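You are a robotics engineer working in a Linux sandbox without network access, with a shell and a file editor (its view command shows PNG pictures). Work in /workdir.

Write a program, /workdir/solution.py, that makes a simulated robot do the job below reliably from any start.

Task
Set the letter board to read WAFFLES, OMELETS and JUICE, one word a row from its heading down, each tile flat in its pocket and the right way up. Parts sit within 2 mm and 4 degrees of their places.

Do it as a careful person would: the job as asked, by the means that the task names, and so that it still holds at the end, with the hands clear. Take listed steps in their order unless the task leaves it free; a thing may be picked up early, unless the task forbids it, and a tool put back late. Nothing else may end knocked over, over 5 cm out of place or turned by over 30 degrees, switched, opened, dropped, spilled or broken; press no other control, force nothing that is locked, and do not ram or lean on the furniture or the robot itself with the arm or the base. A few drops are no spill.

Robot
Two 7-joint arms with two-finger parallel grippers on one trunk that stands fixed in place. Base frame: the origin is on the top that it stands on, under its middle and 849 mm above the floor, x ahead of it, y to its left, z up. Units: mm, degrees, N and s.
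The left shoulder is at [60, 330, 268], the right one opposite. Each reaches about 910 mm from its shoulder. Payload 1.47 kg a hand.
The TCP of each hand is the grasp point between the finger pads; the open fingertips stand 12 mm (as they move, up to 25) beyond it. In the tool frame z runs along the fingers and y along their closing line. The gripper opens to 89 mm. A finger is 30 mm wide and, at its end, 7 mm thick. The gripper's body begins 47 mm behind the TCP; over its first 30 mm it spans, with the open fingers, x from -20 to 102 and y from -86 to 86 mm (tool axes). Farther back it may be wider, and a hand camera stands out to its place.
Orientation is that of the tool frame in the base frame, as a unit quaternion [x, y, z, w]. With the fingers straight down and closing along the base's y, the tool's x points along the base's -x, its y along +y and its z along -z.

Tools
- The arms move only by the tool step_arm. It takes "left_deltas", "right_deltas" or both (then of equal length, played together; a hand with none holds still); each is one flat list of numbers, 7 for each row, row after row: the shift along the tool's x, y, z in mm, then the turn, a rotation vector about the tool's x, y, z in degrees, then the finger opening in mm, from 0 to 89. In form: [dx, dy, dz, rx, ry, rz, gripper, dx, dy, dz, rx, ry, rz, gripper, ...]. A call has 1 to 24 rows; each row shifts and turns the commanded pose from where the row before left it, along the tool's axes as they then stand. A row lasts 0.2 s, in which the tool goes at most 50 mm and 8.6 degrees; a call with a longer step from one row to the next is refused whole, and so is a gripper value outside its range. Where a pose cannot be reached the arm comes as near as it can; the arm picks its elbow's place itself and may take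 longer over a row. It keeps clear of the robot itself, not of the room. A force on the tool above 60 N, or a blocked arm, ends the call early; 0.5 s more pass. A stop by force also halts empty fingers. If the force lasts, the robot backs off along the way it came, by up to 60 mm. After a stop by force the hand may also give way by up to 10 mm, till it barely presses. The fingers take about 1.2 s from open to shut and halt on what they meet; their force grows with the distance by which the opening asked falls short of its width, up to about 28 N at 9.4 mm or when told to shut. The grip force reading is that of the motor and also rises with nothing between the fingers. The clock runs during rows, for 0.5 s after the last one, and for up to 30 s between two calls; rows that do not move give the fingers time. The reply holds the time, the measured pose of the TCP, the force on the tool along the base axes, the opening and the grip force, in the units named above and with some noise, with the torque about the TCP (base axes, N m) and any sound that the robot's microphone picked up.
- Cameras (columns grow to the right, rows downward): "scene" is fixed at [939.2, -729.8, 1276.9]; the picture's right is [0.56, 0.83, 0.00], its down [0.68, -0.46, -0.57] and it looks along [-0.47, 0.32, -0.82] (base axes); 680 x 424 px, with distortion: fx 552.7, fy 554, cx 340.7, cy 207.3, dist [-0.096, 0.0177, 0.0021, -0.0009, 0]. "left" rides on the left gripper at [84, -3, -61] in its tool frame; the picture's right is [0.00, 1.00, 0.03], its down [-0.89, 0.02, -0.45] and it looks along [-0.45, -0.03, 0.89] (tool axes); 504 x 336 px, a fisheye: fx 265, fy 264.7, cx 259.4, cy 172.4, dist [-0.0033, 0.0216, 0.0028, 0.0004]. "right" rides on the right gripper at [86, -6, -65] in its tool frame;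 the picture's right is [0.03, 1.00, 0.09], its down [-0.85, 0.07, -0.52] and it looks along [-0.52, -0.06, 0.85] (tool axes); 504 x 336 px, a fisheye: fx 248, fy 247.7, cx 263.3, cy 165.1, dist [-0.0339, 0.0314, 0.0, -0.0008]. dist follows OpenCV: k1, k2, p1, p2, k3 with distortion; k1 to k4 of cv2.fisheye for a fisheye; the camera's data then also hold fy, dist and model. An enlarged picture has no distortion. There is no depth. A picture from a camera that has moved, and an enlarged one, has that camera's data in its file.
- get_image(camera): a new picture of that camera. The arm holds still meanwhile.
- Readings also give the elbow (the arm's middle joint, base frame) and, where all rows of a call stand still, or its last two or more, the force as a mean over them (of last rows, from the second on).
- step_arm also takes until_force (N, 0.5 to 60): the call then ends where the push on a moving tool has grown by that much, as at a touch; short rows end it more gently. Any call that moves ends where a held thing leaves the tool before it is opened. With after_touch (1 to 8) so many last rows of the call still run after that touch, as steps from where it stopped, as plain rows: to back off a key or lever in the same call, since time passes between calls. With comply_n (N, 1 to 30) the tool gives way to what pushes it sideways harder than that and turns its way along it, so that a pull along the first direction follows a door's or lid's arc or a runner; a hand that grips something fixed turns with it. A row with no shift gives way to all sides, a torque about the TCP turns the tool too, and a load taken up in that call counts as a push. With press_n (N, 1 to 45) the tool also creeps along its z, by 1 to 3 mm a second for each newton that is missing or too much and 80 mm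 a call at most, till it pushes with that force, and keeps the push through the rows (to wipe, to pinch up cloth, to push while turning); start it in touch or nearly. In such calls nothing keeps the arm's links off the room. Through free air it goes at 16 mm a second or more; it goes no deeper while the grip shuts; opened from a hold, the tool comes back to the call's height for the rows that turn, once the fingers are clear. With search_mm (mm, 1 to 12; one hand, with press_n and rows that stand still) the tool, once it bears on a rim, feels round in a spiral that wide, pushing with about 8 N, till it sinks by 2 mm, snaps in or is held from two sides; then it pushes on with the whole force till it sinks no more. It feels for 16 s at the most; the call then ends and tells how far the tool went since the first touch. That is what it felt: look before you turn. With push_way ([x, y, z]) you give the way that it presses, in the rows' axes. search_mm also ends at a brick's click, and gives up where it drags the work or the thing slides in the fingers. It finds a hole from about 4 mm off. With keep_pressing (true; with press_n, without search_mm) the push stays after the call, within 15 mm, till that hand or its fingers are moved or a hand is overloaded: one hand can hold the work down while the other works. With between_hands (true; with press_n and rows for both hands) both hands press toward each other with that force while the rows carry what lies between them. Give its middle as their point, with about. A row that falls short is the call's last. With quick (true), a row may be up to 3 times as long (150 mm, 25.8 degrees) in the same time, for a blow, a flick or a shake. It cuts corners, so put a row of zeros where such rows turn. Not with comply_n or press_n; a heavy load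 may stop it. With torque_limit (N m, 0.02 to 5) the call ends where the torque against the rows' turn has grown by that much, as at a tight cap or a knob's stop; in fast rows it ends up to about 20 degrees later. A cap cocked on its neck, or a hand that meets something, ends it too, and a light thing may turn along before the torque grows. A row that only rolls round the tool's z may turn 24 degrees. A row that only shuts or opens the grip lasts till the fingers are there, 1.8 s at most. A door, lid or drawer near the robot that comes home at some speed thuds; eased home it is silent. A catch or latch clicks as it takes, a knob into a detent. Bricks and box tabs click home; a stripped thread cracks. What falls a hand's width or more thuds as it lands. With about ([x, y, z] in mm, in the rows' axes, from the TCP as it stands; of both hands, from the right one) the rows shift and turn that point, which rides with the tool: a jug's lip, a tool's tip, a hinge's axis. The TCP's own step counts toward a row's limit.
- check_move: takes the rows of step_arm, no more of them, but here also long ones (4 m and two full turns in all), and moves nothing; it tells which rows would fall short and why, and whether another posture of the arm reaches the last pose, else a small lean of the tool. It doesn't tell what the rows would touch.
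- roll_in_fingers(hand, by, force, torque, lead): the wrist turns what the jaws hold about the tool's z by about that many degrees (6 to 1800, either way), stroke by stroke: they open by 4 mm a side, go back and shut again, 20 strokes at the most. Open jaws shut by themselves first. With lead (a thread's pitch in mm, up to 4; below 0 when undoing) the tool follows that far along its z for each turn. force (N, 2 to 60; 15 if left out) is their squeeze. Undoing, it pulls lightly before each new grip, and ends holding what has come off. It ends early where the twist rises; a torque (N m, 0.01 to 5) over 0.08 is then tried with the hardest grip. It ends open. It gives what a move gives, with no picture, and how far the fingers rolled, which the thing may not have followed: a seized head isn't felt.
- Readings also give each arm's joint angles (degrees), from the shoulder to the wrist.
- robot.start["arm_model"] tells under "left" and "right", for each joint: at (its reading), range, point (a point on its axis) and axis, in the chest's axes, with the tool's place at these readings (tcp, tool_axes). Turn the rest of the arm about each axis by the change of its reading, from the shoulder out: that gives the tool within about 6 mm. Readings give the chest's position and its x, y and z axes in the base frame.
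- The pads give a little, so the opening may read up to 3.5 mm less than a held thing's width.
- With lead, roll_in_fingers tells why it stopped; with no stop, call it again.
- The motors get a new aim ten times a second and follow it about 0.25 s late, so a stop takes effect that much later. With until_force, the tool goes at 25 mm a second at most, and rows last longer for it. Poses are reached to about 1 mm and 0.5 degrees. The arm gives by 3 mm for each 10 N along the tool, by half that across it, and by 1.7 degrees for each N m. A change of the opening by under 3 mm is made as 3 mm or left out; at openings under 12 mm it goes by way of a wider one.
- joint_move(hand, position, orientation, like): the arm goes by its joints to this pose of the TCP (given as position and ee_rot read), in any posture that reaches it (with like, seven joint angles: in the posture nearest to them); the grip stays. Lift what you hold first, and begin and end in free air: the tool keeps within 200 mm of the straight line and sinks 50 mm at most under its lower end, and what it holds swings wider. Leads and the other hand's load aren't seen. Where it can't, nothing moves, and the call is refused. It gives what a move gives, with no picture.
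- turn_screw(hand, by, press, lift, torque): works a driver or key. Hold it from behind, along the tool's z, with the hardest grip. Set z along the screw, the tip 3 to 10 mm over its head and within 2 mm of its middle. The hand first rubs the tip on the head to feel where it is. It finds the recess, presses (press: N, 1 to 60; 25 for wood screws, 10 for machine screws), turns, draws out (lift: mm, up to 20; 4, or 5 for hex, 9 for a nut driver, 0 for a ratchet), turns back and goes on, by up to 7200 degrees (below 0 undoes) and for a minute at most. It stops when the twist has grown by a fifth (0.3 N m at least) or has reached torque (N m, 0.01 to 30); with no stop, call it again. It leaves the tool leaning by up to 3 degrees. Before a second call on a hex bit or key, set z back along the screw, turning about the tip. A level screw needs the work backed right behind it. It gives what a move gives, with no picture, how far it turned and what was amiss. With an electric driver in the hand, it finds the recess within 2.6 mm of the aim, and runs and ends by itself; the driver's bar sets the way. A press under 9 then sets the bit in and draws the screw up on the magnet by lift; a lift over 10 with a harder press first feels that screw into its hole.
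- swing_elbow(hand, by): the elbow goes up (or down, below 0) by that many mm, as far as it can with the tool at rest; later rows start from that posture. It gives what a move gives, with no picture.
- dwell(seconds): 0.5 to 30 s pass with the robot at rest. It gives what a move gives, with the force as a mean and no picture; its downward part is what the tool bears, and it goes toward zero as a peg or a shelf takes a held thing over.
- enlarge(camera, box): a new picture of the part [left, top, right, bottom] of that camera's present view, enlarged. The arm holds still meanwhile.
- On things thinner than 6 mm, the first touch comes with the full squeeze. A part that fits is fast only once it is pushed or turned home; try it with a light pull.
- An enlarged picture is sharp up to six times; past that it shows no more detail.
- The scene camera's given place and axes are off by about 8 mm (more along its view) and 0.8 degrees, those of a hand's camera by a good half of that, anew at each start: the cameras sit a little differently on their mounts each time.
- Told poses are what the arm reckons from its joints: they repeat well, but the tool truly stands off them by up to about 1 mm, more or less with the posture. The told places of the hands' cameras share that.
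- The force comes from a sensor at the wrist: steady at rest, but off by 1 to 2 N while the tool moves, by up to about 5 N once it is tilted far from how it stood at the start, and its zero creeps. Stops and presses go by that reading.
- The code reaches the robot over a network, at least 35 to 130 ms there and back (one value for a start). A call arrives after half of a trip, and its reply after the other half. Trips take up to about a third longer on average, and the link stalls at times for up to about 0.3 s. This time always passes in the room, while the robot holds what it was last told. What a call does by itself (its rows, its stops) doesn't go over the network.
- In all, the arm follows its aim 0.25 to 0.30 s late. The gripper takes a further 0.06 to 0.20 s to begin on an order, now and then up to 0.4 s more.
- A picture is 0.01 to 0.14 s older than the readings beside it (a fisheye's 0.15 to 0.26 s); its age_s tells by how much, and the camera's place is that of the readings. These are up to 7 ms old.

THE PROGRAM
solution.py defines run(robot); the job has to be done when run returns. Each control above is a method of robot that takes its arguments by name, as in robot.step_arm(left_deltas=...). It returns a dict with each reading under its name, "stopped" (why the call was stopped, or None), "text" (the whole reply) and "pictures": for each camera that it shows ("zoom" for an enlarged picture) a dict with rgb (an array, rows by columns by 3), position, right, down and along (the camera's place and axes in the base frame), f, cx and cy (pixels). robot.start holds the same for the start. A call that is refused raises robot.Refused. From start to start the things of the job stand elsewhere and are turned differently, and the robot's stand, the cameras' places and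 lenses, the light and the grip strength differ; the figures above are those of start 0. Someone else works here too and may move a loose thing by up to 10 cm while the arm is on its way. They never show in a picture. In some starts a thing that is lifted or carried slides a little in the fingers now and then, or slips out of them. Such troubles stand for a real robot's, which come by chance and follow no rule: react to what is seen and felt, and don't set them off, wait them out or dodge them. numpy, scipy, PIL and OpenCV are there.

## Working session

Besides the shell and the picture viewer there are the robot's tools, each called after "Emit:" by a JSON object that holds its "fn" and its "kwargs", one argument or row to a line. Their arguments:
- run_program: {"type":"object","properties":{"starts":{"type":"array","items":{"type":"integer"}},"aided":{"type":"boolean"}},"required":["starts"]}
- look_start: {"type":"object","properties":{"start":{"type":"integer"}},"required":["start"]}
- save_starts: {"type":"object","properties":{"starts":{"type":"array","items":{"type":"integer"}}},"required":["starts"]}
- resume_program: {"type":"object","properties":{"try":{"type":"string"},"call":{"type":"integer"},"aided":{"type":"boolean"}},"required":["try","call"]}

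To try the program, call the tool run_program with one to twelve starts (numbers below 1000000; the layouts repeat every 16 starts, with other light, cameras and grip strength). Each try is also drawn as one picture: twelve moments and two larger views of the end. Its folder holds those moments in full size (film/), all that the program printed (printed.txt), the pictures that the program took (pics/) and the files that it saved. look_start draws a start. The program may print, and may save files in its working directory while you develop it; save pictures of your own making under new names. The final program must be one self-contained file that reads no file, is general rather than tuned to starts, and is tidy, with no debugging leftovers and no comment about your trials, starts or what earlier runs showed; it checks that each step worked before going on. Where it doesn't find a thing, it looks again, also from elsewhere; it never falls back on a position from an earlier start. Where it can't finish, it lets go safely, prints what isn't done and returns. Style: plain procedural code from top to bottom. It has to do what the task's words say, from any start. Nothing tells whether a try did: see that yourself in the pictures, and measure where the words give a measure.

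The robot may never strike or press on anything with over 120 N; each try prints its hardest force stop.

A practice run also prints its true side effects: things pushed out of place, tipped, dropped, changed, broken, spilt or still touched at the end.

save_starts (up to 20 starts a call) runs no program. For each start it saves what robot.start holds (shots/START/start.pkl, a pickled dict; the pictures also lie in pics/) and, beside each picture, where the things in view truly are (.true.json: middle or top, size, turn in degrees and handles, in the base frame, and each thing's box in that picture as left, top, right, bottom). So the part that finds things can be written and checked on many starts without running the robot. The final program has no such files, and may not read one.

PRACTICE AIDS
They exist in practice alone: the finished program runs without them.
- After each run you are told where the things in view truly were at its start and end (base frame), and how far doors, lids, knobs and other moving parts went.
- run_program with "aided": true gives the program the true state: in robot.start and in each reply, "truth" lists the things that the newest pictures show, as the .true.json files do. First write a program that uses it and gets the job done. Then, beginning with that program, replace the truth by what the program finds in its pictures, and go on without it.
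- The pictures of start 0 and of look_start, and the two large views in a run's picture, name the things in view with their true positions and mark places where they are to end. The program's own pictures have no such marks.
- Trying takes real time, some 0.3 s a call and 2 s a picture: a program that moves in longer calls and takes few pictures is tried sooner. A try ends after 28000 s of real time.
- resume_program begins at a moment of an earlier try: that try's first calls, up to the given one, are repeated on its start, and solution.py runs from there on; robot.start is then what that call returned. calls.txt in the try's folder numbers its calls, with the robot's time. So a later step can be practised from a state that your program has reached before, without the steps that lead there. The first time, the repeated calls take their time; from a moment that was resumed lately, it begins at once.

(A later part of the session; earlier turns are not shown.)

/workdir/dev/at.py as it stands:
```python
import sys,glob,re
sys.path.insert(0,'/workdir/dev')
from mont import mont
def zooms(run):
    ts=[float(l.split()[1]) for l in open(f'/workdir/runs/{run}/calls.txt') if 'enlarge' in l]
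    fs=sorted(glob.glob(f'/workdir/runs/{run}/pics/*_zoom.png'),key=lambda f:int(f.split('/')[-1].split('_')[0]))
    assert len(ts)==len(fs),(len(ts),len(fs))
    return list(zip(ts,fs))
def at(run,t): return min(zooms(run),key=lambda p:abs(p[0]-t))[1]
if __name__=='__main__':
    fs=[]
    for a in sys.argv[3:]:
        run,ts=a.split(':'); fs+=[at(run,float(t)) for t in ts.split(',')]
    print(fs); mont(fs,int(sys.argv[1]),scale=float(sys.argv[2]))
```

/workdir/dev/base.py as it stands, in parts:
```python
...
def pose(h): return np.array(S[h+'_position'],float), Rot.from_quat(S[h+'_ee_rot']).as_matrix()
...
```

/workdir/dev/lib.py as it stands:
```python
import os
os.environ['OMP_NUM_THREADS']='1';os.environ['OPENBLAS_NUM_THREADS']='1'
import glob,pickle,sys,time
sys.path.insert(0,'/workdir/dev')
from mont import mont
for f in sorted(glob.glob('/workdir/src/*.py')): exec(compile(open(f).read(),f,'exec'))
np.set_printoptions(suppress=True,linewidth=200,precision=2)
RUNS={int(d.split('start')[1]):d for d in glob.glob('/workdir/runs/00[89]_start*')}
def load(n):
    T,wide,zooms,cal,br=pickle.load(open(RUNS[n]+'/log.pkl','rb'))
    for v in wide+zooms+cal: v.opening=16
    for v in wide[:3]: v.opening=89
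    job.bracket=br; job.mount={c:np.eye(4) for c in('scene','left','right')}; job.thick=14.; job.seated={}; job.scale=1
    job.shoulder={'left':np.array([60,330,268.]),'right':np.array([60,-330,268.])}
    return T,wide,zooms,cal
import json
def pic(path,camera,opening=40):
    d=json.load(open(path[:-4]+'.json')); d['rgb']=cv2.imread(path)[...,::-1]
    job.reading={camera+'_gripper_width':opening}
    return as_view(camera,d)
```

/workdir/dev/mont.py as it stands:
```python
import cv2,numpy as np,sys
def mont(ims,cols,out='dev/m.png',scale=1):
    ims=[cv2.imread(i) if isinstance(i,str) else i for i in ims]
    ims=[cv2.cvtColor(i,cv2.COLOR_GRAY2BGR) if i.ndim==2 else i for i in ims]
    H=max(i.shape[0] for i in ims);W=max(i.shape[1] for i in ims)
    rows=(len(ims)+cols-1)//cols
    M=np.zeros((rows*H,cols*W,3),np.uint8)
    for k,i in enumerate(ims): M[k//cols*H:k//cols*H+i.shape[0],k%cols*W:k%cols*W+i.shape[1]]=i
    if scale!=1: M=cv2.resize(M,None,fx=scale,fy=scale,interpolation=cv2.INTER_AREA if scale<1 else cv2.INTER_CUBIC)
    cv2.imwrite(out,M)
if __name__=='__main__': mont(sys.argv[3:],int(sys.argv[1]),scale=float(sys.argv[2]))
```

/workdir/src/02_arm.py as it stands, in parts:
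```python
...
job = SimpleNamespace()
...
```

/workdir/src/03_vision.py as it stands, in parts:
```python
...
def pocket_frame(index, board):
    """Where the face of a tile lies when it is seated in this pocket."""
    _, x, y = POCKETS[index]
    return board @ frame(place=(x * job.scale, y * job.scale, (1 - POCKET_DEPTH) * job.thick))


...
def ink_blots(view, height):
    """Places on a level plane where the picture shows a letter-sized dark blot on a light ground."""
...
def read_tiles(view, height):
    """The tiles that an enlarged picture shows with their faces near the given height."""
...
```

View /workdir/dev/m.png

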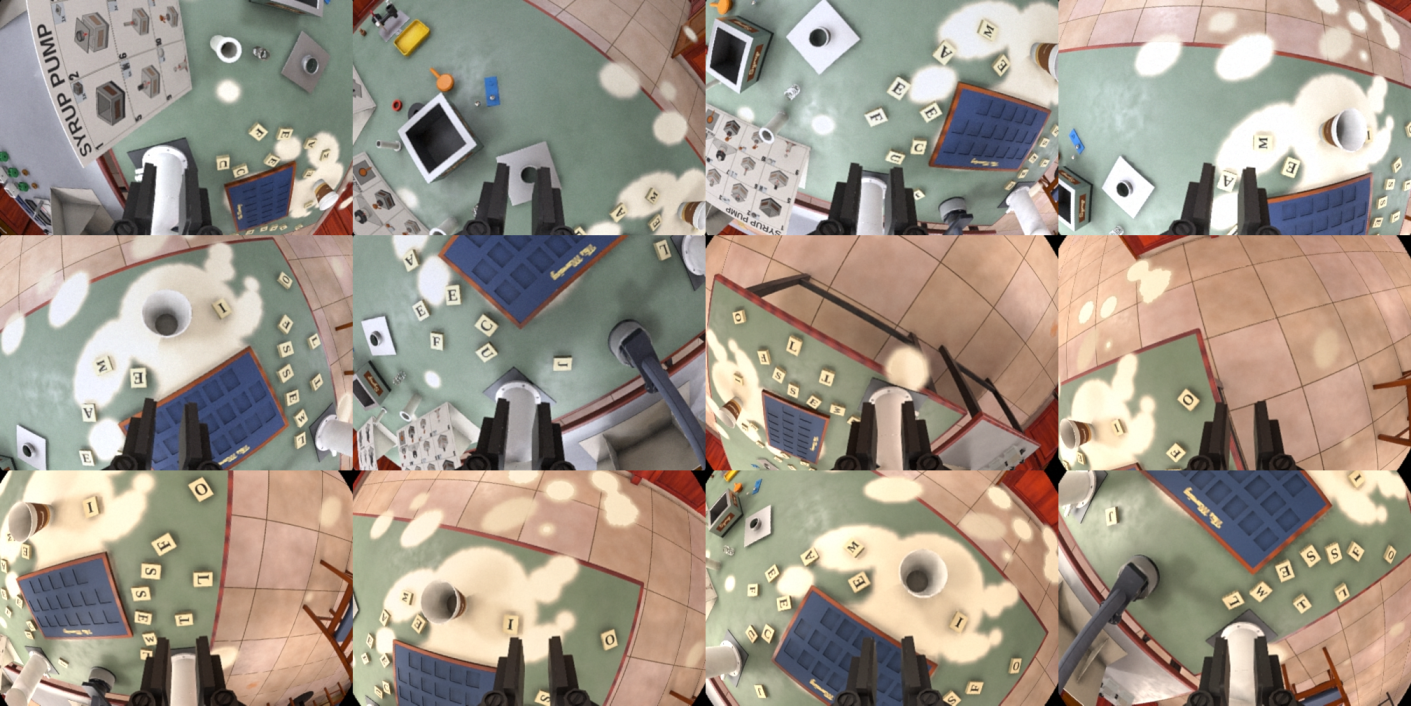

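```bash
cd /workdir && grep -v '^ *$' runs/018_start10/printed.txt | grep -E 'mount.* 6 |survey|SEEK|take|DROP|STOP|elbow|NOT|FAIL' | head -60 | cut -c1-260 | sed 's/the commanded pose is now the measured one//'; grep elbow runs/018_start13/printed.txt | head -8 | cut -c1-250;  python dev/at.py 3 0.8 018_start9:365,365.5,366,366.5,367,367.5
```

```text
[89s/162]  mount left 6 0.96 0.26 [ 0.09  0.43 -0.29 -0.07  0.05 -0.39] [315.41 397.09  10.05   0.     0.   -77.64] 0.8743
[99s/171]  mount left 6 0.96 0.26 [-0.06  1.37 -1.91 -0.07  0.05 -0.39] [315.41 397.09  11.93   0.     0.   -77.64] 0.8743
[138s/377] survey 25 missing  thick 11.81 table -1.57 spots 649 ['left']
[144s/383] take L [503.9 318.1  11.1   0.    0.  -44.3] left grip [ 0.  0. 17.  0. -0.  0.] 35 48 pocket 4 cost 14 nope 0 [ -4.   9.   5. 133.  -1.  38. -42.]
[217s/474] take E [417.3 195.7  10.8   0.    0.  -69.7] left grip [ 0.  0. 17.  0. -0.  0.] 35 48 pocket 5 cost 14 nope 0 [  6.  -2.  14. 146.   1.  35. -49.]
[241s/500] TILE NOT THERE E [424.9  175.69  10.05   0.     0.   -70.07]
[241s/500] PICK FAIL E 48.0
[248s/506] take E [380.9  45.4  10.9   0.    0.  120.7] left grip [   0.    0.   17. -180.   -0.    0.] 35 48 pocket 9 cost 14 nope 0 [ 19.   7.  23. 136.  -4.  38. -14.]
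[287s/550] take E [285.9 601.5  10.8   0.    0.  -55.5] left grip [   0.    0.   17. -180.   -0.    0.] 35 48 pocket 11 cost 14 nope 0 [-46.  -7.  -4. 152.  -1.  35.  75.]
[351s/626] take S [173.4 596.8  10.7   0.    0.  -58. ] left grip [   0.    0.   17. -180.   -0.    0.] 35 48 pocket 6 cost 14 nope 0 [-55. -20. -13. 164.  -8.  36.  61.]
[389s/667] take I [454.4 621.8  10.9   0.    0.  -79.3] left grip [   0.    0.   17. -180.   -0.    0.] 35 48 pocket 16 cost 14 nope 0 [-38.  16.   2. 123.  -1.  41.  65.]
[416s/696]  elbow 205 -> 65 [-157.2, 482.9, 403.0] [-141.1, 342.1, 487.2] [-0.2  -0.2   0.4  -0.07  0.09  0.07] [ -2. -52. -20. 179. -20.  53. 100.] None
[422s/702] take F [110.6 564.   10.7   0.    0.  -25.7] left grip [   0.    0.   17. -180.   -0.    0.] 35 48 pocket 2 cost 14 nope 0 [-46. -39. -41. 171. -35.  46. 101.]
[456s/738] take M [366.1 599.   10.8   0.    0.    0.1] left grip [   0.    0.   17. -180.   -0.    0.] 35 48 pocket 8 cost 14 nope 0 [-11.   3. -30. 141.   3.  37. 136.]
[465s/748] MOVE STOP left stopped in row 11 (left hand): the held thing left the tool;  goal [289.64 450.2   82.51 102.34   0.     0.  ] now [318.2  505.6   82.8  131.33   0.14  -0.31] [-8.3, -16.7, -27.9, 159.6, -13.6
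[465s/748] TRAVEL FAIL left [289.64 450.2   57.64 102.34   0.     0.  ] [318.2  505.6   82.8  131.33   0.14  -0.31]
[465s/748] DROPPED M [318.2 505.6  82.8]
[607s/994] SEEK TILES M -> M []
[614s/998]  elbow 81 -> 46 [-65.2, -238.0, 522.2] [-35.0, -218.9, 526.8] [ 0.2  0.1 -0.2 -0.   0.   0. ] [-53. -39. -10. 130.  -6.  89.  -9.] None
[622s/1005] TILE NOT THERE F [357.79 422.57  23.33   0.     0.   -76.88]
[622s/1005] PICK FAIL F 48.0
[628s/1011] take J [288.9 665.2  10.9   0.    0.  165.7] left grip [ 0.  0. 17.  0. -0.  0.] 35 48 pocket 14 cost 14 nope 0 [-66.   2.  10. 141.  -0.  36. 110.]
[693s/1089] take S [ 48.2 591.3  10.8   0.    0.  -53.9] left grip [ 0.  0. 17.  0. -0.  0.] 35 48 pocket 13 cost 14 nope 0 [ -61.  -31.  -38.  168.  -28.   42. -126.]
[719s/1119] take T [230.8 108.3  10.6   0.    0.  -75. ] left grip [ 0.  0. 17.  0. -0.  0.] 35 48 pocket 12 cost 14 nope 0 [ 24. -25.  32. 165.  21.  39. -38.]
[749s/1153] take W [ 213.   662.1   11.    -0.    -0.  -170.2] left grip [   0.    0.   17. -180.   -0.    0.] 35 48 pocket 0 cost 14 nope 0 [-44.  -5. -22. 149.  -3.  36. -53.]
[763s/1171] MOVE STOP left the arm fell short goal [327.73 517.32  48.7  102.57  -0.22  -0.19] now [330.5  519.4   54.6  102.5   -0.02  -0.89] [-43.5, -6.4, 8.8, 158.0, 2.9, 27.5, 65.2] 34.8
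[765s/1173] MOVE STOP left the arm fell short goal [330.5  519.4   84.69 102.5   -0.02  -0.89] now [328.3 517.2  79.2 102.5  -0.2  -0.3] [-43.0, -11.5, 8.4, 157.2, 3.5, 34.0, 64.8] 34.8
[765s/1173] TRAVEL FAIL left [379.69 618.84  84.69 122.5   -0.22  -0.19] [328.3 517.2  79.2 102.5  -0.2  -0.3]
[782s/1192] take W [460.3 539.4  10.8   0.    0.  -57.4] left grip [   0.    0.   17. -180.   -0.    0.] 35 48 pocket 0 cost 14 nope 0 [-38.  10.  10. 132.  -3.  39.  98.]
[794s/1208] MOVE STOP left the arm fell short goal [327.67 517.68  45.68 102.48   0.07  -0.54] now [329.4  520.3   51.2  102.59   0.31  -0.93] [-39.4, -5.8, 4.3, 158.4, 1.2, 26.4, 66.4] 34.8
[796s/1210] MOVE STOP left the arm fell short goal [329.4  520.3   81.61 102.59   0.31  -0.93] now [327.5  517.7   76.2  102.5    0.18  -0.59] [-39.0, -11.1, 4.2, 157.8, 1.5, 32.7, 66.3] 34.8
[796s/1210] TRAVEL FAIL left [379.66 619.27  81.61 122.59   0.07  -0.54] [327.5  517.7   76.2  102.5    0.18  -0.59]
[813s/1229] take W [460.2 538.7  10.8  -0.   -0.  -97.3] left grip [   0.    0.   17. -180.   -0.    0.] 35 48 pocket 0 cost 14 nope 0 [-37.  10.  10. 132.  -3.  39.  57.]
[825s/1244] MOVE STOP left the arm fell short goal [327.71 517.52  44.78 102.58  -0.08  -0.6 ] now [329.8  520.    49.9  102.34   0.15  -0.91] [-39.6, -5.4, 4.6, 158.2, 1.5, 26.2, 66.0] 34.8
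[827s/1247] MOVE STOP left the arm fell short goal [329.8  520.    80.99 102.34   0.15  -0.91] now [327.9  517.3   76.3  102.34   0.09  -0.66] [-39.2, -11.1, 4.5, 157.7, 1.8, 32.8, 66.0] 34.8
[827s/1247] TRAVEL FAIL left [379.45 619.39  80.99  82.34  -0.08  -0.6 ] [327.9  517.3   76.3  102.34   0.09  -0.66]
[844s/1266] take W [460.8 540.   10.7   0.    0.  -57.5] left grip [   0.    0.   17. -180.   -0.    0.] 35 48 pocket 0 cost 14 nope 0 [-38.  10.  11. 131.  -3.  39.  97.]
[857s/1281] MOVE STOP left the arm fell short goal [328.06 517.73  45.34 102.79  -0.45   0.07] now [330.4  520.8   51.3  102.66  -0.3   -0.54] [-39.4, -5.3, 4.2, 157.5, 1.8, 27.3, 65.9] 34.8
[858s/1284] MOVE STOP left the arm fell short goal [330.4  520.8   81.55 102.66  -0.3   -0.54] now [328.9  517.9   75.6  102.59  -0.41  -0.04] [-39.1, -10.3, 4.2, 156.8, 1.9, 33.6, 66.0] 34.8
[858s/1284] TRAVEL FAIL left [379.89 619.68  81.55 122.67  -0.45   0.07] [328.9  517.9   75.6  102.59  -0.41  -0.04]
[876s/1303] take W [459.5 539.2  11.   -0.   -0.  -97. ] left grip [   0.    0.   17. -180.   -0.    0.] 35 48 pocket 0 cost 14 nope 0 [-37.  10.   9. 132.  -3.  39.  57.]
[889s/1319] MOVE STOP left the arm fell short goal [327.8  517.63  45.58 102.65  -0.35  -0.  ] now [330.1  520.1   51.3  102.75  -0.3   -0.54] [-38.7, -5.4, 3.5, 157.7, 1.8, 27.2, 65.9] 34.8
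[891s/1322] MOVE STOP left the arm fell short goal [330.1  520.1   81.74 102.75  -0.3   -0.54] now [328.1  518.    76.5  102.66  -0.34  -0.13] [-38.4, -10.7, 3.4, 157.0, 1.8, 33.7, 66.1] 34.8
[891s/1322] TRAVEL FAIL left [379.59 619.54  81.74  82.75  -0.35  -0.  ] [328.1  518.    76.5  102.66  -0.34  -0.13]
[908s/1341] take W [460.4 539.3  10.9   0.    0.  -57.6] left grip [   0.    0.   17. -180.   -0.    0.] 35 48 pocket 0 cost 14 nope 0 [-36.  10.   9. 132.  -2.  39.  97.]
[921s/1357] MOVE STOP left the arm fell short goal [327.86 517.74  45.77 102.6   -0.2   -0.05] now [330.1  520.8   52.3  102.34  -0.14  -0.56] [-37.6, -5.6, 2.4, 157.7, 1.4, 27.4, 65.9] 34.8
[922s/1359] MOVE STOP left the arm fell short goal [330.1  520.8   81.79 102.34  -0.14  -0.56] now [328.2  517.8   75.7  102.34  -0.18  -0.14] [-37.3, -10.6, 2.4, 157.2, 1.3, 33.4, 66.2] 34.8
[922s/1359] TRAVEL FAIL left [379.68 619.54  81.79  82.34  -0.2   -0.05] [328.2  517.8   75.7  102.34  -0.18  -0.14]
[939s/1377] take W [459.6 499.7  10.9  -0.   -0.  -97.9] left grip [   0.    0.   17. -180.   -0.    0.] 35 48 pocket 0 cost 14 nope 0 [-34.   7.  11. 135.  -2.  38.  61.]
[952s/1393] MOVE STOP left the arm fell short goal [327.82 517.8   45.67 102.62  -0.08  -0.28] now [330.3  520.8   51.9  102.59  -0.03  -1.06] [-38.1, -5.7, 2.9, 158.1, 1.5, 26.6, 66.0] 34.8
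[954s/1395] MOVE STOP left the arm fell short goal [330.3  520.8   81.83 102.59  -0.03  -1.06] now [328.1  517.8   75.3  102.5   -0.12  -0.39] [-37.8, -10.7, 2.9, 157.4, 1.4, 33.0, 66.3] 34.8
[954s/1395] TRAVEL FAIL left [379.72 619.54  81.83 122.59  -0.08  -0.28] [328.1  517.8   75.3  102.5   -0.12  -0.39]
[971s/1414] take W [460.6 540.1  11.   -0.   -0.  -97.4] left grip [   0.    0.   17. -180.   -0.    0.] 35 48 pocket 0 cost 14 nope 0 [-36.  10.   8. 132.  -2.  38.  57.]
[1026s/1478] take E [ 115.   681.7   11.1   -0.    -0.  -152.6] left grip [   0.    0.   17. -180.   -0.    0.] 35 48 pocket 18 cost 14 nope 0 [-44.  -8. -38. 151.  -8.  36. -48.]
[1090s/1557]  elbow 67 -> 40 [-121.0, 281.9, 499.9] [-119.2, 308.8, 505.0] [-0.3  -0.2  -0.3   0.    0.02  0.16] [ -3. -47.  13. 178.  12.  49. 100.] None
[1098s/1566] take C [ 82.5 142.3  10.7   0.    0.   40.9] left grip [-1.  0. 20. -0. 15.  0.] 35 48 pocket 17 cost 40 nope 3 [ 66. -42.  36. 173.  15.  55. 123.]
[1127s/1599]  elbow 232 -> 62 [-177.9, 465.0, 385.9] [-123.0, 301.9, 501.1] [ 0.    0.   -0.2  -0.   -0.16  0.02] [ -13.  -48.  -15.  178.    9.   53. -106.] None
[1134s/1605] take U [299.4 187.5  11.    0.    0.  139.8] left grip [  12.    0.   17. -180.   -0.    0.] 35 48 pocket 15 cost 39 nope 0 [  3. -29.  32. 167.  24.  40. -26.]
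[1266s/1775]  elbow 256 -> 64 [-214.0, 285.9, 376.0] [-32.9, 221.9, 529.1] [ 0.1   0.1  -0.3  -0.    0.1   0.06] [-58. -38. -25. 174. -27.  41.  64.] None
[1271s/1780] take U [100.3 578.8  10.7   0.    0.  -57.5] left grip [   0.    0.   17. -180.   -0.    0.] 35 48 pocket 15 cost 14 nope 0 [-56. -32. -30. 170. -24.  41.  59.]
[407s/637]  elbow 172 -> 64 [293.9, -309.9, 450.9] [205.0, -248.1, 514.1] [-0.2 -0.2 -0.3  0.   0.   0. ] [ 19.  25.  36. 113. -20.  48. -20.] None
[762s/1044]  elbow 150 -> 34 [254.0, 335.1, 493.9] [164.9, 260.8, 538.1] [-0.3  -0.3   0.1   0.08 -0.16 -0.17] [ 22.  16.  28. 124. -11.  43. -37.] None
[826s/1115]  elbow 206 -> 54 [274.0, 372.1, 471.1] [138.9, 301.9, 554.0] [ 0.1 -0.5  1.   0.   0.   0. ] [-18.  11.  78. 139. -17.  40. -21.] None
[878s/1170]  elbow 89 -> 72 [144.7, -381.2, 549.1] [135.2, -367.1, 554.0] [ 0.1 -0.2 -0.1  0.   0.   0. ] [ 115.  -12.  -92.  151. -136.  -21.   74.] None
[903s/1191]  elbow 144 -> 57 [179.9, -460.1, 507.0] [97.1, -432.0, 545.2] [-0.1   0.   -0.1  -0.12 -0.01 -0.03] [ -44.   15.  -66.  154. -153.  -53.  173.] None
[934s/1232]  elbow 161 -> 112 [158.0, -522.0, 473.3] [115.1, -496.9, 509.0] [ 0.2  -0.2   0.    0.02  0.03  0.11] [ -56.   31.  -70.  134. -138.  -59.  173.] None
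[961s/1263]  elbow 88 -> 69 [136.0, -413.0, 543.1] [117.9, -408.0, 549.0] [ 0.7 -0.4 -0.3  0.   0.   0. ] [ -20.   16.  -88.  143. -154.  -39.  130.] None
[985s/1288]  elbow 71 -> 45 [120.0, -408.1, 549.0] [93.9, -401.0, 554.8] [ 0.  -0.3  0.  -0.   0.   0. ] [ -23.   10.  -83.  142. -163.  -38.  120.] None
['/workdir/runs/018_start9/pics/369_zoom.png', '/workdir/runs/018_start9/pics/369_zoom.png', '/workdir/runs/018_start9/pics/369_zoom.png', '/workdir/runs/018_start9/pics/369_zoom.png', '/workdir/runs/018_start9/pics/369_zoom.png', '/workdir/runs/018_start9/pics/369_zoom.png']
```

View /workdir/dev/m.png

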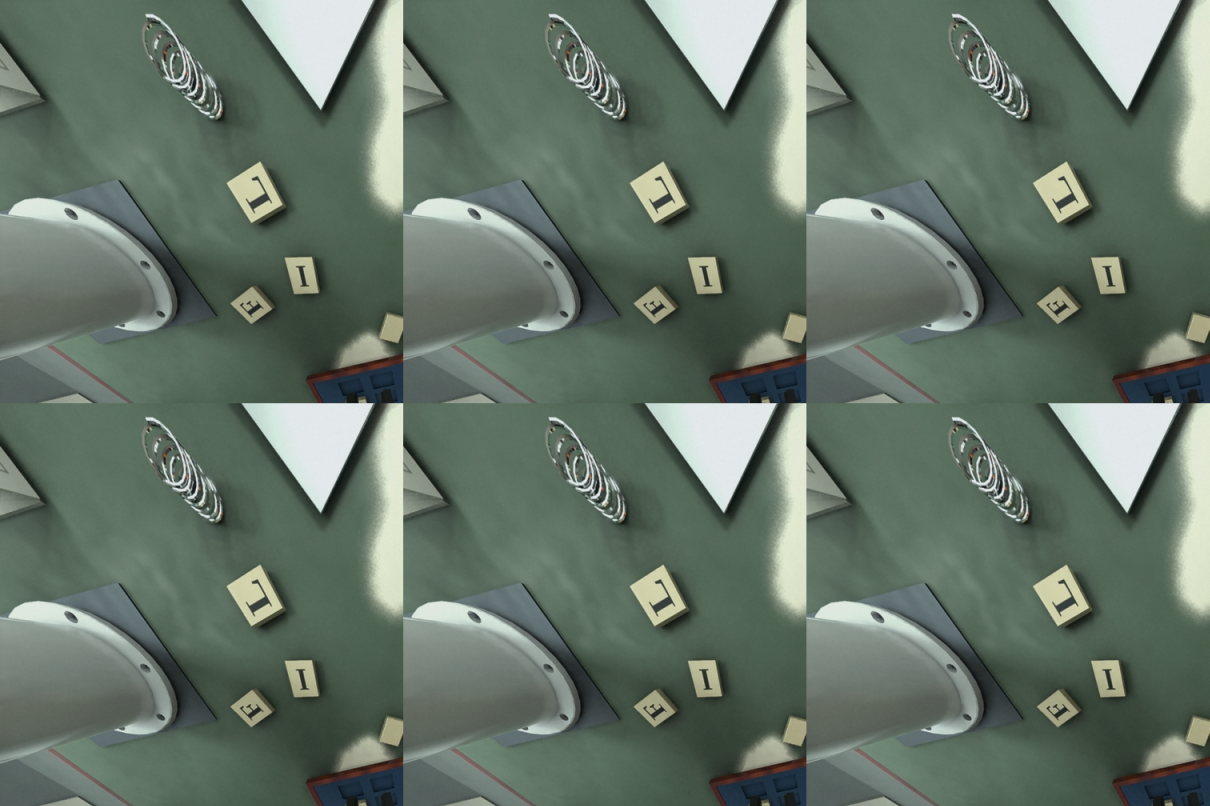

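View /workdir/runs/018_start10/film.png

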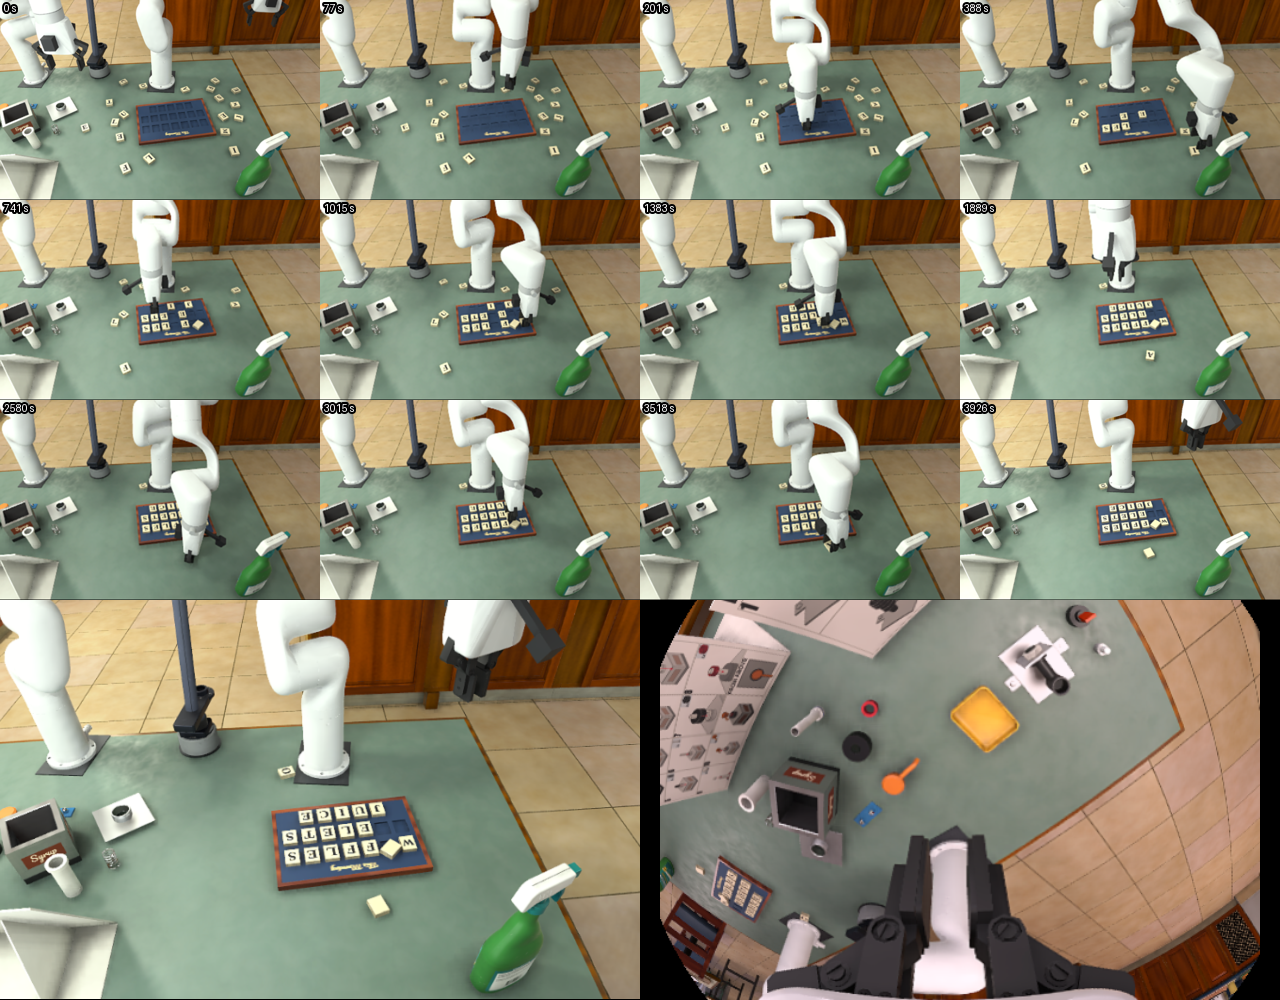

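```bash
cd /workdir && grep -E ' 7(5[6-9]|6[0-5])\.[0-9] s' runs/018_start10/calls.txt; grep -v '^ *$' runs/018_start10/printed.txt | grep -E 'SEEK|DROP|STOP|NOT|PICK' | grep -v 'goal \[3[23]' | head -40 | cut -c1-260 | sed 's/the commanded pose is now the measured one//';  grep -v '^ *$' runs/018_start10/printed.txt | sed -n '11,48p' | cut -c1-150; grep -E 'STOP|TRAVEL' runs/018_start6/printed.txt | head -4 | cut -c1-300
```

```text
705 756.0 s check_move
706 759.8 s step_arm
707 760.9 s step_arm
708 761.0 s enlarge
709 761.1 s enlarge
710 762.2 s step_arm
711 763.3 s step_arm
712 763.7 s check_move
713 764.7 s step_arm
714 765.0 s check_move
[241s/500] TILE NOT THERE E [424.9  175.69  10.05   0.     0.   -70.07]
[241s/500] PICK FAIL E 48.0
[465s/748] MOVE STOP left stopped in row 11 (left hand): the held thing left the tool;  goal [289.64 450.2   82.51 102.34   0.     0.  ] now [318.2  505.6   82.8  131.33   0.14  -0.31] [-8.3, -16.7, -27.9, 159.6, -13.6
[465s/748] DROPPED M [318.2 505.6  82.8]
[607s/994] SEEK TILES M -> M []
[622s/1005] TILE NOT THERE F [357.79 422.57  23.33   0.     0.   -76.88]
[622s/1005] PICK FAIL F 48.0
[1595s/2177] MOVE STOP left the arm fell short goal [340.3  482.1   81.6  101.93   0.2   -0.43] now [336.7  480.4   74.1  102.02   0.09   0.07] [-71.8, -17.6, 46.9, 158.8, 22.3, 35.4, 57.3] 34.8
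[1689s/2276] MOVE STOP left the arm fell short goal [340.   482.    81.98 102.18  -0.14  -0.56] now [336.8  479.6   75.5  102.34  -0.27  -0.22] [-76.1, -19.5, 51.6, 158.6, 26.6, 36.7, 54.3] 34.8
[1752s/2343] MOVE STOP left the arm fell short goal [340.2  481.8   81.22 102.34   0.13  -0.34] now [336.9  480.2   73.9  102.18  -0.23   0.11] [-64.9, -15.5, 39.2, 158.9, 17.5, 34.7, 60.9] 34.8
[1839s/2427] MOVE STOP left stopped in row 6 (left hand): the held thing left the tool;  goal [480.27 459.82  82.2   82.15   0.     0.  ] now [480.1  460.3   79.9   82.3    0.09  -0.08] [-65.0, 12.1, 47.7, 134.0, -14.3
[1839s/2427] DROPPED A [480.1 460.3  79.9]
[1839s/2427] PICK FAIL A 24.8
[1846s/2433] TILE NOT THERE A [ 140.13  428.12   10.52   -0.     -0.   -149.36]
[1846s/2433] PICK FAIL A 48.0
[1985s/2633] SEEK TILES AM -> M [('A', array([482., 462.,  12.,  -0.,  -0., -97.]))]
[2014s/2658] MOVE STOP left the arm fell short goal [340.   481.9   82.32 102.59   0.07  -0.09] now [336.6  480.6   74.9  102.66   0.05   0.48] [-35.1, -12.6, 7.1, 159.1, 2.5, 34.0, 72.4] 34.8
[2232s/2874] MOVE STOP left the arm fell short goal [340.1  482.1   82.46 101.93   0.27  -0.52] now [337.   480.6   75.5  102.02   0.18   0.14] [-35.8, -12.9, 8.0, 159.3, 2.7, 33.7, 71.6] 34.8
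[2288s/2928] MOVE STOP left stopped in row 4 (left hand): the held thing left the tool;  goal [340.63 461.24  82.74 102.35   0.     0.  ] now [423.2 460.4  82.6  90.4  -0.    0. ] [-33.3, -1.2, 13.5, 145.4, 0.5, 35.7, 
[2288s/2928] DROPPED A [423.2 460.4  82.6]
[2434s/3144] SEEK TILES AM -> M [('A', array([458., 460.,  13.,  -0.,  -0., -96.]))]
[2464s/3171] MOVE STOP left the arm fell short goal [340.1  482.    81.52 102.34   0.02  -0.57] now [337.   480.2   74.8  102.5    0.09   0.07] [-37.9, -13.0, 10.2, 159.5, 4.0, 33.4, 71.2] 34.8
[2559s/3264] MOVE STOP left the arm fell short goal [341.   482.6   82.22 102.09   0.52  -0.46] now [337.2  479.5   72.4  102.02   0.18   0.14] [-34.6, -12.4, 6.9, 159.5, 2.2, 32.9, 72.3] 34.8
[2594s/3299] MOVE STOP left stopped in row 8 (left hand): the held thing left the tool;  goal [479.99 459.88  81.3   82.02  -0.3    0.32] now [479.8  460.1   81.5   82.38  -0.33   0.14] [-28.2, 8.1, 10.8, 134.0, -2.1, 
[2594s/3299] DROPPED A [479.8 460.1  81.5]
[2595s/3300] MOVE STOP left stopped in row 1 (left hand): the held thing left the tool;  goal [479.8  460.1  190.    82.38  -0.33   0.14] now [479.   459.7  110.1   82.38  -0.33   0.14] [-28.1, 4.4, 10.9, 133.0, -0.9, 
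[2734s/3512] SEEK TILES AM -> M [('A', array([ 480.,  464.,   15.,   -0.,   -0., -106.]))]
[2796s/3574] MOVE STOP left the arm fell short goal [340.4  482.3   81.64 102.34   0.13  -0.34] now [337.8  481.1   74.1  102.43  -0.22   0.27] [-32.0, -12.3, 3.6, 159.0, 1.5, 33.6, 72.6] 34.8
[2828s/3606] MOVE STOP left the arm fell short goal [340.2  481.7   82.07 102.34   0.2   -0.43] now [336.9  480.4   74.4  102.34   0.03   0.32] [-32.0, -12.6, 3.8, 159.3, 1.1, 33.5, 73.1] 34.8
[2924s/3699] MOVE STOP left the arm fell short goal [340.4  482.3   82.21 102.34   0.    -0.73] now [337.2  480.7   74.6  102.34  -0.09  -0.07] [-33.8, -12.7, 5.6, 159.4, 2.5, 33.2, 71.9] 34.8
[3115s/3892] MOVE STOP left the arm fell short goal [340.1  482.5   81.21 102.43  -0.23  -0.63] now [336.7  480.4   73.1  102.34  -0.32   0.03] [-35.0, -12.5, 6.9, 159.4, 3.2, 33.1, 71.4] 34.8
[3306s/4078] MOVE STOP left the arm fell short goal [340.5  481.6   81.79 102.34   0.07  -0.09] now [337.6  479.9   73.7  102.34  -0.11   0.5 ] [-33.6, -12.3, 5.6, 159.0, 2.1, 33.8, 72.4] 34.8
[3337s/4109] MOVE STOP left the arm fell short goal [340.   481.9   82.09 102.66   0.14  -0.91] now [336.6  480.6   73.9  102.18  -0.03  -0.32] [-33.6, -12.9, 5.3, 159.8, 2.4, 32.8, 71.8] 34.8
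[3431s/4199] MOVE STOP left the arm fell short goal [340.   482.5   81.68 102.34   0.27  -0.52] now [337.1  480.7   74.4  102.34   0.34   0.13] [-33.6, -12.6, 5.6, 159.4, 1.7, 33.3, 72.9] 34.8
[3651s/4418] MOVE STOP left the arm fell short goal [340.   482.1   81.76 102.09   0.27  -0.52] now [336.4  480.1   74.5  102.09   0.02   0.16] [-36.1, -12.9, 8.1, 159.6, 3.2, 33.4, 71.3] 34.8
[3683s/4451] MOVE STOP left the arm fell short goal [340.2  482.2   81.65 101.93   0.18  -0.59] now [336.4  481.1   73.9  102.34  -0.18  -0.14] [-36.2, -12.8, 8.0, 159.5, 3.6, 33.1, 71.0] 34.8
[3715s/4485] MOVE STOP left the arm fell short goal [340.2  482.4   80.7  102.34   0.34  -0.61] now [336.9  480.5   72.9  102.18   0.23  -0.11] [-39.1, -12.7, 11.5, 159.6, 4.4, 32.8, 70.6] 34.8
[3772s/4538] MOVE STOP left stopped in row 5 (left hand): the held thing left the tool;  goal [479.8  460.1   82.61  82.39   0.     0.  ] now [479.4  460.1   83.6   82.46  -0.26   0.23] [-31.3, 7.9, 14.0, 134.1, -2.9, 
[3772s/4538] DROPPED A [479.4 460.1  83.6]
[3772s/4538] PICK FAIL A 24.8
[138s/377] survey 25 missing  thick 11.81 table -1.57 spots 649 ['left']
[144s/383] take L [503.9 318.1  11.1   0.    0.  -44.3] left grip [ 0.  0. 17.  0. -0.  0.] 35 48 pocket 4 cost 14 nope 0 [ -4.   9.   5. 133.  -1.  3
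[155s/394]   held [ 0.36 -0.2  -0.04  0.11 -0.05  0.02] 34.8
[155s/395]   board 0.93 636 [-0.12  0.14 -0.02  0.05 -0.05 -0.  ]
[159s/400]   insert dz 4.73 drift [ 0.6  0.1 -0. ] RIM [-0.09  0.57 -4.86  0.11 -0.05 -0.16]
[162s/405]   held [ 0.32 -0.06 -0.3   0.16  0.01  0.02] 34.8
[162s/406]   board 0.92 633 [ 0.07 -0.1  -0.09  0.06 -0.04 -0.01]
[166s/410]   insert dz 4.22 drift [0.5 0.  0. ] RIM [ 0.1   0.48 -5.37 -0.2   0.18  0.27]
[169s/415]   held [-0.13 -0.19  0.24  0.22 -0.03 -0.06] 34.8
[169s/416]   board 0.91 636 [ 0.19 -0.03 -0.11  0.04 -0.04  0.01]
[179s/427]   insert dz 4.18 drift [0.2 0.  0. ] RIM [-0.08  0.16 -5.41  0.01 -0.01  0.12]
[182s/433]   held [0.33 0.12 0.25 0.11 0.07 0.07] 34.8
[182s/433]   board 0.92 633 [ 0.22  0.02  0.23  0.04 -0.05  0.01]
[187s/438]   insert dz 4.7 drift [ 0.3 -0.2 -0. ] RIM [ 0.02  0.11 -4.89  0.1  -0.1   0.02]
[190s/443]   held [-0.01  0.03 -0.19 -0.14 -0.04  0.03] 34.8
[190s/443]   board 0.94 633 [-0.18  0.07 -0.26  0.05 -0.03 -0.01]
[194s/448]   insert dz 4.76 drift [-0.2  0.2  0. ] RIM [-0.43  0.02 -4.83  0.05 -0.07  0.22]
[197s/453]   held [-0.42  0.13 -0.2   0.07 -0.06 -0.07] 34.8
[197s/454]   board 0.91 638 [-0.14  0.08 -0.23  0.05 -0.07  0.01]
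[207s/464]   insert dz 0.89 drift [0.6  0.   0.16]  [ 0.32  0.53 -8.71 -0.19  0.07 -0.02]
[211s/468]   seated 4 L 0.991 [ 0.38 -0.71  1.16  0.06 -0.04 -0.2 ] tries 4 side 0
[217s/474] take E [417.3 195.7  10.8   0.    0.  -69.7] left grip [ 0.  0. 17.  0. -0.  0.] 35 48 pocket 5 cost 14 nope 0 [  6.  -2.  14. 146.   1.  3
[227s/485]   held [ 0.39 -0.19 -0.37 -0.3  -0.04 -0.01] 34.8
[227s/486]   board 0.9 574 [ 0.19  0.02  0.33  0.04 -0.04  0.  ]
[234s/492]   insert dz 0.92 drift [ 0.  -0.1  0. ]  [ 0.22  0.16 -8.67  0.11 -0.   -0.04]
[237s/496]   seated 5 E 0.988 [ 0.03  0.07  1.12  0.01  0.05 -0.13] tries 2 side 0
[241s/500] TILE NOT THERE E [424.9  175.69  10.05   0.     0.   -70.07]
[241s/500] PICK FAIL E 48.0
[248s/506] take E [380.9  45.4  10.9   0.    0.  120.7] left grip [   0.    0.   17. -180.   -0.    0.] 35 48 pocket 9 cost 14 nope 0 [ 19.   7.  23. 
[262s/520]   held [-0.3   0.53 -0.9   0.01  0.19 -0.13] 34.8
[262s/521]   board 0.9 548 [-0.47 -0.09 -0.08 -0.08  0.05 -0.06]
[270s/530]   insert dz 4.18 drift [0.  0.1 0. ] RIM [ 0.05  0.15 -5.42 -0.13 -0.36  0.15]
[273s/535]   held [ 0.42 -0.14  0.25 -0.04  0.01  0.02] 34.8
[273s/535]   board 0.9 547 [ 0.07 -0.01 -0.11 -0.09  0.05  0.  ]
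[278s/540]   insert dz 1.34 drift [0.1 0.1 0. ]  [-0.15  0.05 -8.26  0.28  0.   -0.09]
[281s/543]   seated 9 E 0.991 [-0.29  0.03  1.25 -0.06 -0.02 -0.02] tries 1 side -180
[287s/550] take E [285.9 601.5  10.8   0.    0.  -55.5] left grip [   0.    0.   17. -180.   -0.    0.] 35 48 pocket 11 cost 14 nope 0 [-46.  -7.  -4.
[297s/561]   held [-0.23  0.32 -0.    0.09 -0.07 -0.1 ] 34.8
[959s/1206] MOVE STOP left the arm fell short goal [131.29 248.61  77.69 -47.75 -30.     0.  ] now [126.2  253.    42.5  -48.02 -29.88  -0.12] [18.4, -29.3, 38.0, 175.1, 20.1, 61.7, -14.8] 31.7
[959s/1209] TRAVEL FAIL left [168.83  95.31  78.2  -27.96 -30.     0.  ] [126.2  253.    42.5  -48.02 -29.88  -0.12]
[959s/1212] TRAVEL FAIL left [188.83  75.31  78.2  -27.96 -30.     0.  ] [126.2  253.    42.5  -48.02 -29.88  -0.12]
[959s/1215] TRAVEL FAIL left [189.78 102.09  78.2   12.04 -30.     0.  ] [126.2  253.    42.5  -48.02 -29.88  -0.12]
```

```bash
cd /workdir && grep -v '^ *$' runs/018_start5/printed.txt | grep -B2 -E 'HELD BAD|DROPPED' | cut -c1-200 | sed 's/the commanded pose is now the measured one//'; grep -B1 -A2 -E 'PICK TOUCH' runs/018_start12/printed.txt | cut -c1-200;  grep -hE 'take.*(None|nope [1-9])' runs/018_start{6,7,14}/printed.txt | cut -c1-200; grep -h DROPPED -B4 runs/01[78]*/printed.txt | grep -E 'take|DROPPED' | cut -c1-60 | paste - - | head -12;  python dev/at.py 3 0.8 018_start5:$(grep 'HELD BAD' runs/018_start5/printed.txt | sed 's/\[\([0-9]*\)s.*/\1/' | paste -sd,)
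```

```text
[332s/571] MOVE STOP right stopped in row 16 (right hand): the held thing left the tool;  goal [246.32  43.92  78.66  82.56   0.     0.  ] now [245.9   43.4  
[332s/571] TRAVEL FAIL right [246.32  43.92  56.49  82.56   0.     0.  ] [245.9   43.4   79.    82.71   0.1   -0.24]
[332s/571] DROPPED E [245.9  43.4  79. ]
--
[580s/849]  elbow 63 -> 34 [27.9, 272.0, 558.0] [49.0, 290.9, 562.9] [-0.1  0.1 -0.2  0.   0.   0. ] [  1.  -9.  49. 149.  11.  37. 123.] None
[586s/856] take E [423.3 213.6   7.9   0.    0.  134.3] left grip [ 0.  0. 16.  0. -0.  0.] 36 49 pocket 11 cost 12 nope 0 [-19.  -2.  37. 146.   2.  35. 151.]
[596s/869]   HELD BAD [0. 0. 0. 0. 0. 0.] 36.5
--
[818s/1113]   seated 17 C 0.99 [-0.47 -0.47  0.46  0.05  0.01 -0.16] tries 1 side 0
[831s/1124] take F [ 213.5 -334.6    8.1   -0.    -0.  -118.8] right grip [-1.  0. 19.  0. 15.  0.] 36 49 pocket 3 cost 41 nope 0 [ -1. -53.  23. 181.   8.  60. 126.]
[847s/1144]   HELD BAD [ 0.  0.  0.  0. -0.  0.] 36.5
--
[898s/1199] take L [ 157.3 -259.9    7.8    0.     0.   171.8] right grip [-6.  0. 20.  0. 30.  0.] 36 49 pocket 10 cost 167 nope 0 [  69.  -60.  -68.  169.  -35.   78. -123.]
[912s/1214]   lifted right [99. 99. 81. 81. 81. 81. 81. 81. 81. 60.] LOAD
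[912s/1215]   HELD BAD [-0.  0.  0.  0.  0.  0.] 36.5
[297s/521] take E [ 362.9 -178.1    8.3    0.     0.   -87. ] left grip [ 0.  0. 16.  0. -0.  0.] 40 53 pocket 5 cost 12 nope 0 [ 37.  36.  26.  97. -19.  52. -16.]
[301s/524]   PICK TOUCH [ 0.86 -0.11  4.89 -0.12  0.33  0.15] [0.3, 0.0, 0.9]
[305s/528] TILE NOT THERE E [ 362.94 -178.09    8.29    0.      0.    -86.97]
[305s/528] PICK FAIL E 52.4
[881s/1126] take U [ 154.2 -234.8    9.2   -6.7   -1.5  139.8] right grip [ -0.  -9.  15. 270. -15.   0.] 32 45 pocket None cost 215 nope 2 [ 33. -53.  27. 179.  18.  64. -12.]
[953s/1201] take I [124.6 256.    8.3   0.    0.   42.2] left grip [ -0.  -3.  16. -90. -30.   0.] 32 45 pocket None cost 275 nope 0 [ 19. -38.  35. 172.  19.  72. -16.]
[977s/1247] take I [124.6 254.4   8.4   0.    0.   42. ] left grip [ -0.  -7.  16. -90. -30.   0.] 32 45 pocket None cost 262 nope 0 [ 39. -31.  11. 172.   6.  69.  -5.]
[1080s/1460] take M [153.3 364.5  10.9   0.    0.  -16.9] right grip [ 22.  -0.  14. 180.  45.   0.] 37 50 pocket None cost 320 nope 12 [  57.   64.   21.   54.   28.   71. -107.]
[1148s/1531] take L [ 43.2 234.4  11.9   0.    0.   22.9] left grip [ -0. -19.  16. -90. -30.   0.] 29 42 pocket None cost 299 nope 2 [ 44. -39.  43. 170.  28.  77. -11.]
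[884s/1192] take L [ 109.8 -224.4   11.7    0.     0.    57.2] right grip [ 13.   0.  15.   0. -15.   0.] 37 50 pocket None cost 207 nope 0 [ 66. -50.  -5. 179.  -2.  66.   7.]
[622s/716] take M [ 307.7 -162.3   10.2    0.     0.    34.3	[631s/723] DROPPED M [318.  -91.5  81.1]
[843s/945] take I [252.6 567.9   9.8   0.    0.  -17.6] left	[849s/950] DROPPED I [252.3 568.   80.8]
[456s/738] take M [366.1 599.   10.8   0.    0.    0.1] left	[465s/748] DROPPED M [318.2 505.6  82.8]
[1832s/2422] take A [480.3 459.8  10.6  -0.   -0.  -97.9] le	[1839s/2427] DROPPED A [480.1 460.3  79.9]
[2280s/2921] take A [480.1 459.6  11.1  -0.   -0.  -98.1] le	[2288s/2928] DROPPED A [423.2 460.4  82.6]
[2594s/3299] DROPPED A [479.8 460.1  81.5]	[3765s/4533] take A [479.8 460.1  11.   -0.   -0.  -97.6] le
[3772s/4538] DROPPED A [479.4 460.1  83.6]	[356s/578] take F [451.6 249.1   8.1   0.    0.   80.5] left
[365s/588] DROPPED F [350.4  46.3  79.3]	[672s/865] take T [ 400.7 -298.5   14.1    0.     0.     8. 
[680s/874] DROPPED T [ 404.3 -212.1   82.6]	[321s/560] take E [ 451.2 -147.9    7.9    0.     0.   -14.3
[332s/571] DROPPED E [245.9  43.4  79. ]	[647s/899] take O [375.8 405.5  13.4   0.    0.  172.5] left
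[656s/908] DROPPED O [373.  290.1  83.3]	[354s/583] take S [359.5 239.9  12.3   0.    0.  178.9] righ
[362s/590] DROPPED S [333.5 185.1  83.5]	[1005s/1370] take M [577.4 375.4  11.7   0.    0.  116.5] le
['/workdir/runs/018_start5/pics/560_zoom.png', '/workdir/runs/018_start5/pics/756_zoom.png', '/workdir/runs/018_start5/pics/804_zoom.png']
```

View /workdir/dev/m.png

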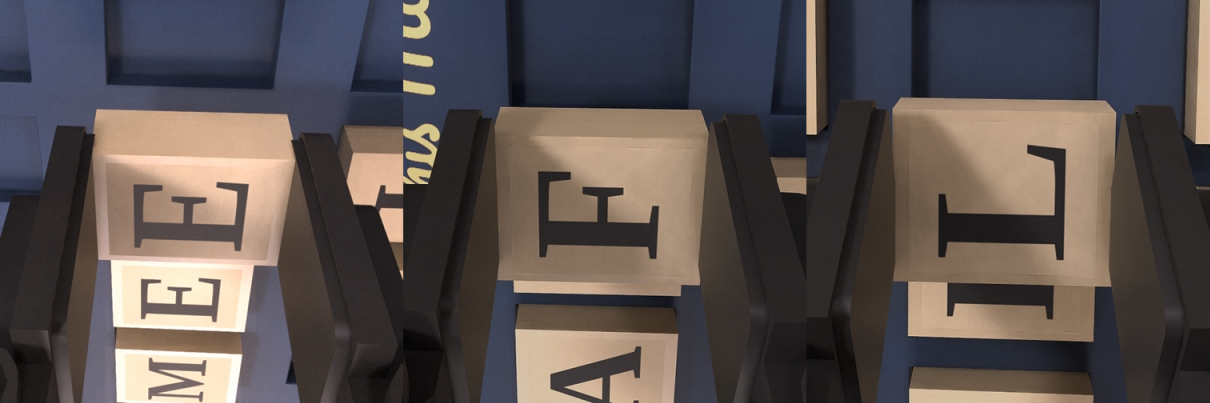

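```bash
cd /workdir && sed -n '/^def ink_blots/,/^def letter_guesses/p' src/03_vision.py; cat > dev/t23.py <<'EOF'
from lib import *
L=pickle.load(open('/workdir/runs/018_start5/log.pkl','rb'))
S=[l[1] for l in L if l[0]=='survey'][0]; vars(job).update(S)
for f,h in (('560','left'),('756','right'),('804','right')):
    v=pic(f'/workdir/runs/018_start5/pics/{f}_zoom.png',h,36.5)
    z=pocket_frame(0,job.board)[2,3]+job.thick+10
    print(ink_blots(v,z),[(t.letter,t.match,t.pose[:3,3]) for t in read_tiles(v,z)],z, v.rgb[240,190],v.rgb[200,120])
EOF
python dev/t23.py
```

```text
def ink_blots(view, height):
    """Places on a level plane where the picture shows a letter-sized dark blot on a light ground."""
    rows, columns = view.rgb.shape[:2]
    corners = on_level(view, [[0, 0], [columns, 0], [0, rows], [columns, rows]], height)[:, :2]
    below, span = eye_of(view)[:2, 3], 1.8 * (eye_of(view)[2, 3] - height)
    low = np.max([corners.min(axis=0), WORK_LOW, below - span], axis=0)
    high = np.min([corners.max(axis=0), WORK_HIGH, below + span], axis=0)
    if np.any(high - low < 30):
        return []
    cell = 0.6 * job.scale
    grey = cv2.GaussianBlur(top_view(view, low, high, height, cell).mean(axis=2, dtype=np.float32), (0, 0), 0.6)
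    ground = cv2.morphologyEx(grey, cv2.MORPH_CLOSE, np.ones((17, 17)))
    blots = []
    for level in (0.62, 0.82):
        _, _, stats, centres = cv2.connectedComponentsWithStats(((grey < level * ground) & (ground > 60)).astype(np.uint8))
        for (_, _, width, depth, area), centre in zip(stats, centres):
            place = np.array([*(low + cell * centre[::-1]), height])
            if 200 < area < 1100 and 26 < max(width, depth) < 62 and all(length(place - other) > 1.5 for other in blots):
                blots.append(place)
    return blots


def letter_guesses(view, image, blot):
[array([274.54,  12.67,  40.45]), array([288.44, -42.64,  40.45]), array([289.86, -29.11,  40.45]), array([294.14,  -4.43,  40.45]), array([296.04,  29.47,  40.45]), array([318.01,   6.48,  40.45]), array([319.63,   9.08,  40.45])] [('E', np.float64(0.9458283406072501), array([294.22,  -2.94,  40.01]))] 40.44574422880591 [171 144 125] [151 125 109]
[array([232.91, -55.75,  40.45]), array([234.23, -36.96,  40.45]), array([223.81,   3.56,  40.45])] [] 40.44574422880591 [129 108  89] [99 82 67]
[array([274.45, -12.49,  40.45]), array([285.38, -69.02,  40.45]), array([284.95, -77.87,  40.45]), array([287.04, -57.77,  40.45]), array([289.86, -44.96,  40.45]), array([323.87, -33.6 ,  40.45]), array([315.97, -29.84,  40.45])] [('L', np.float64(0.9329244483281982), array([289.14, -40.98,  41.47]))] 40.44574422880591 [125 103  84] [109  89  71]
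```

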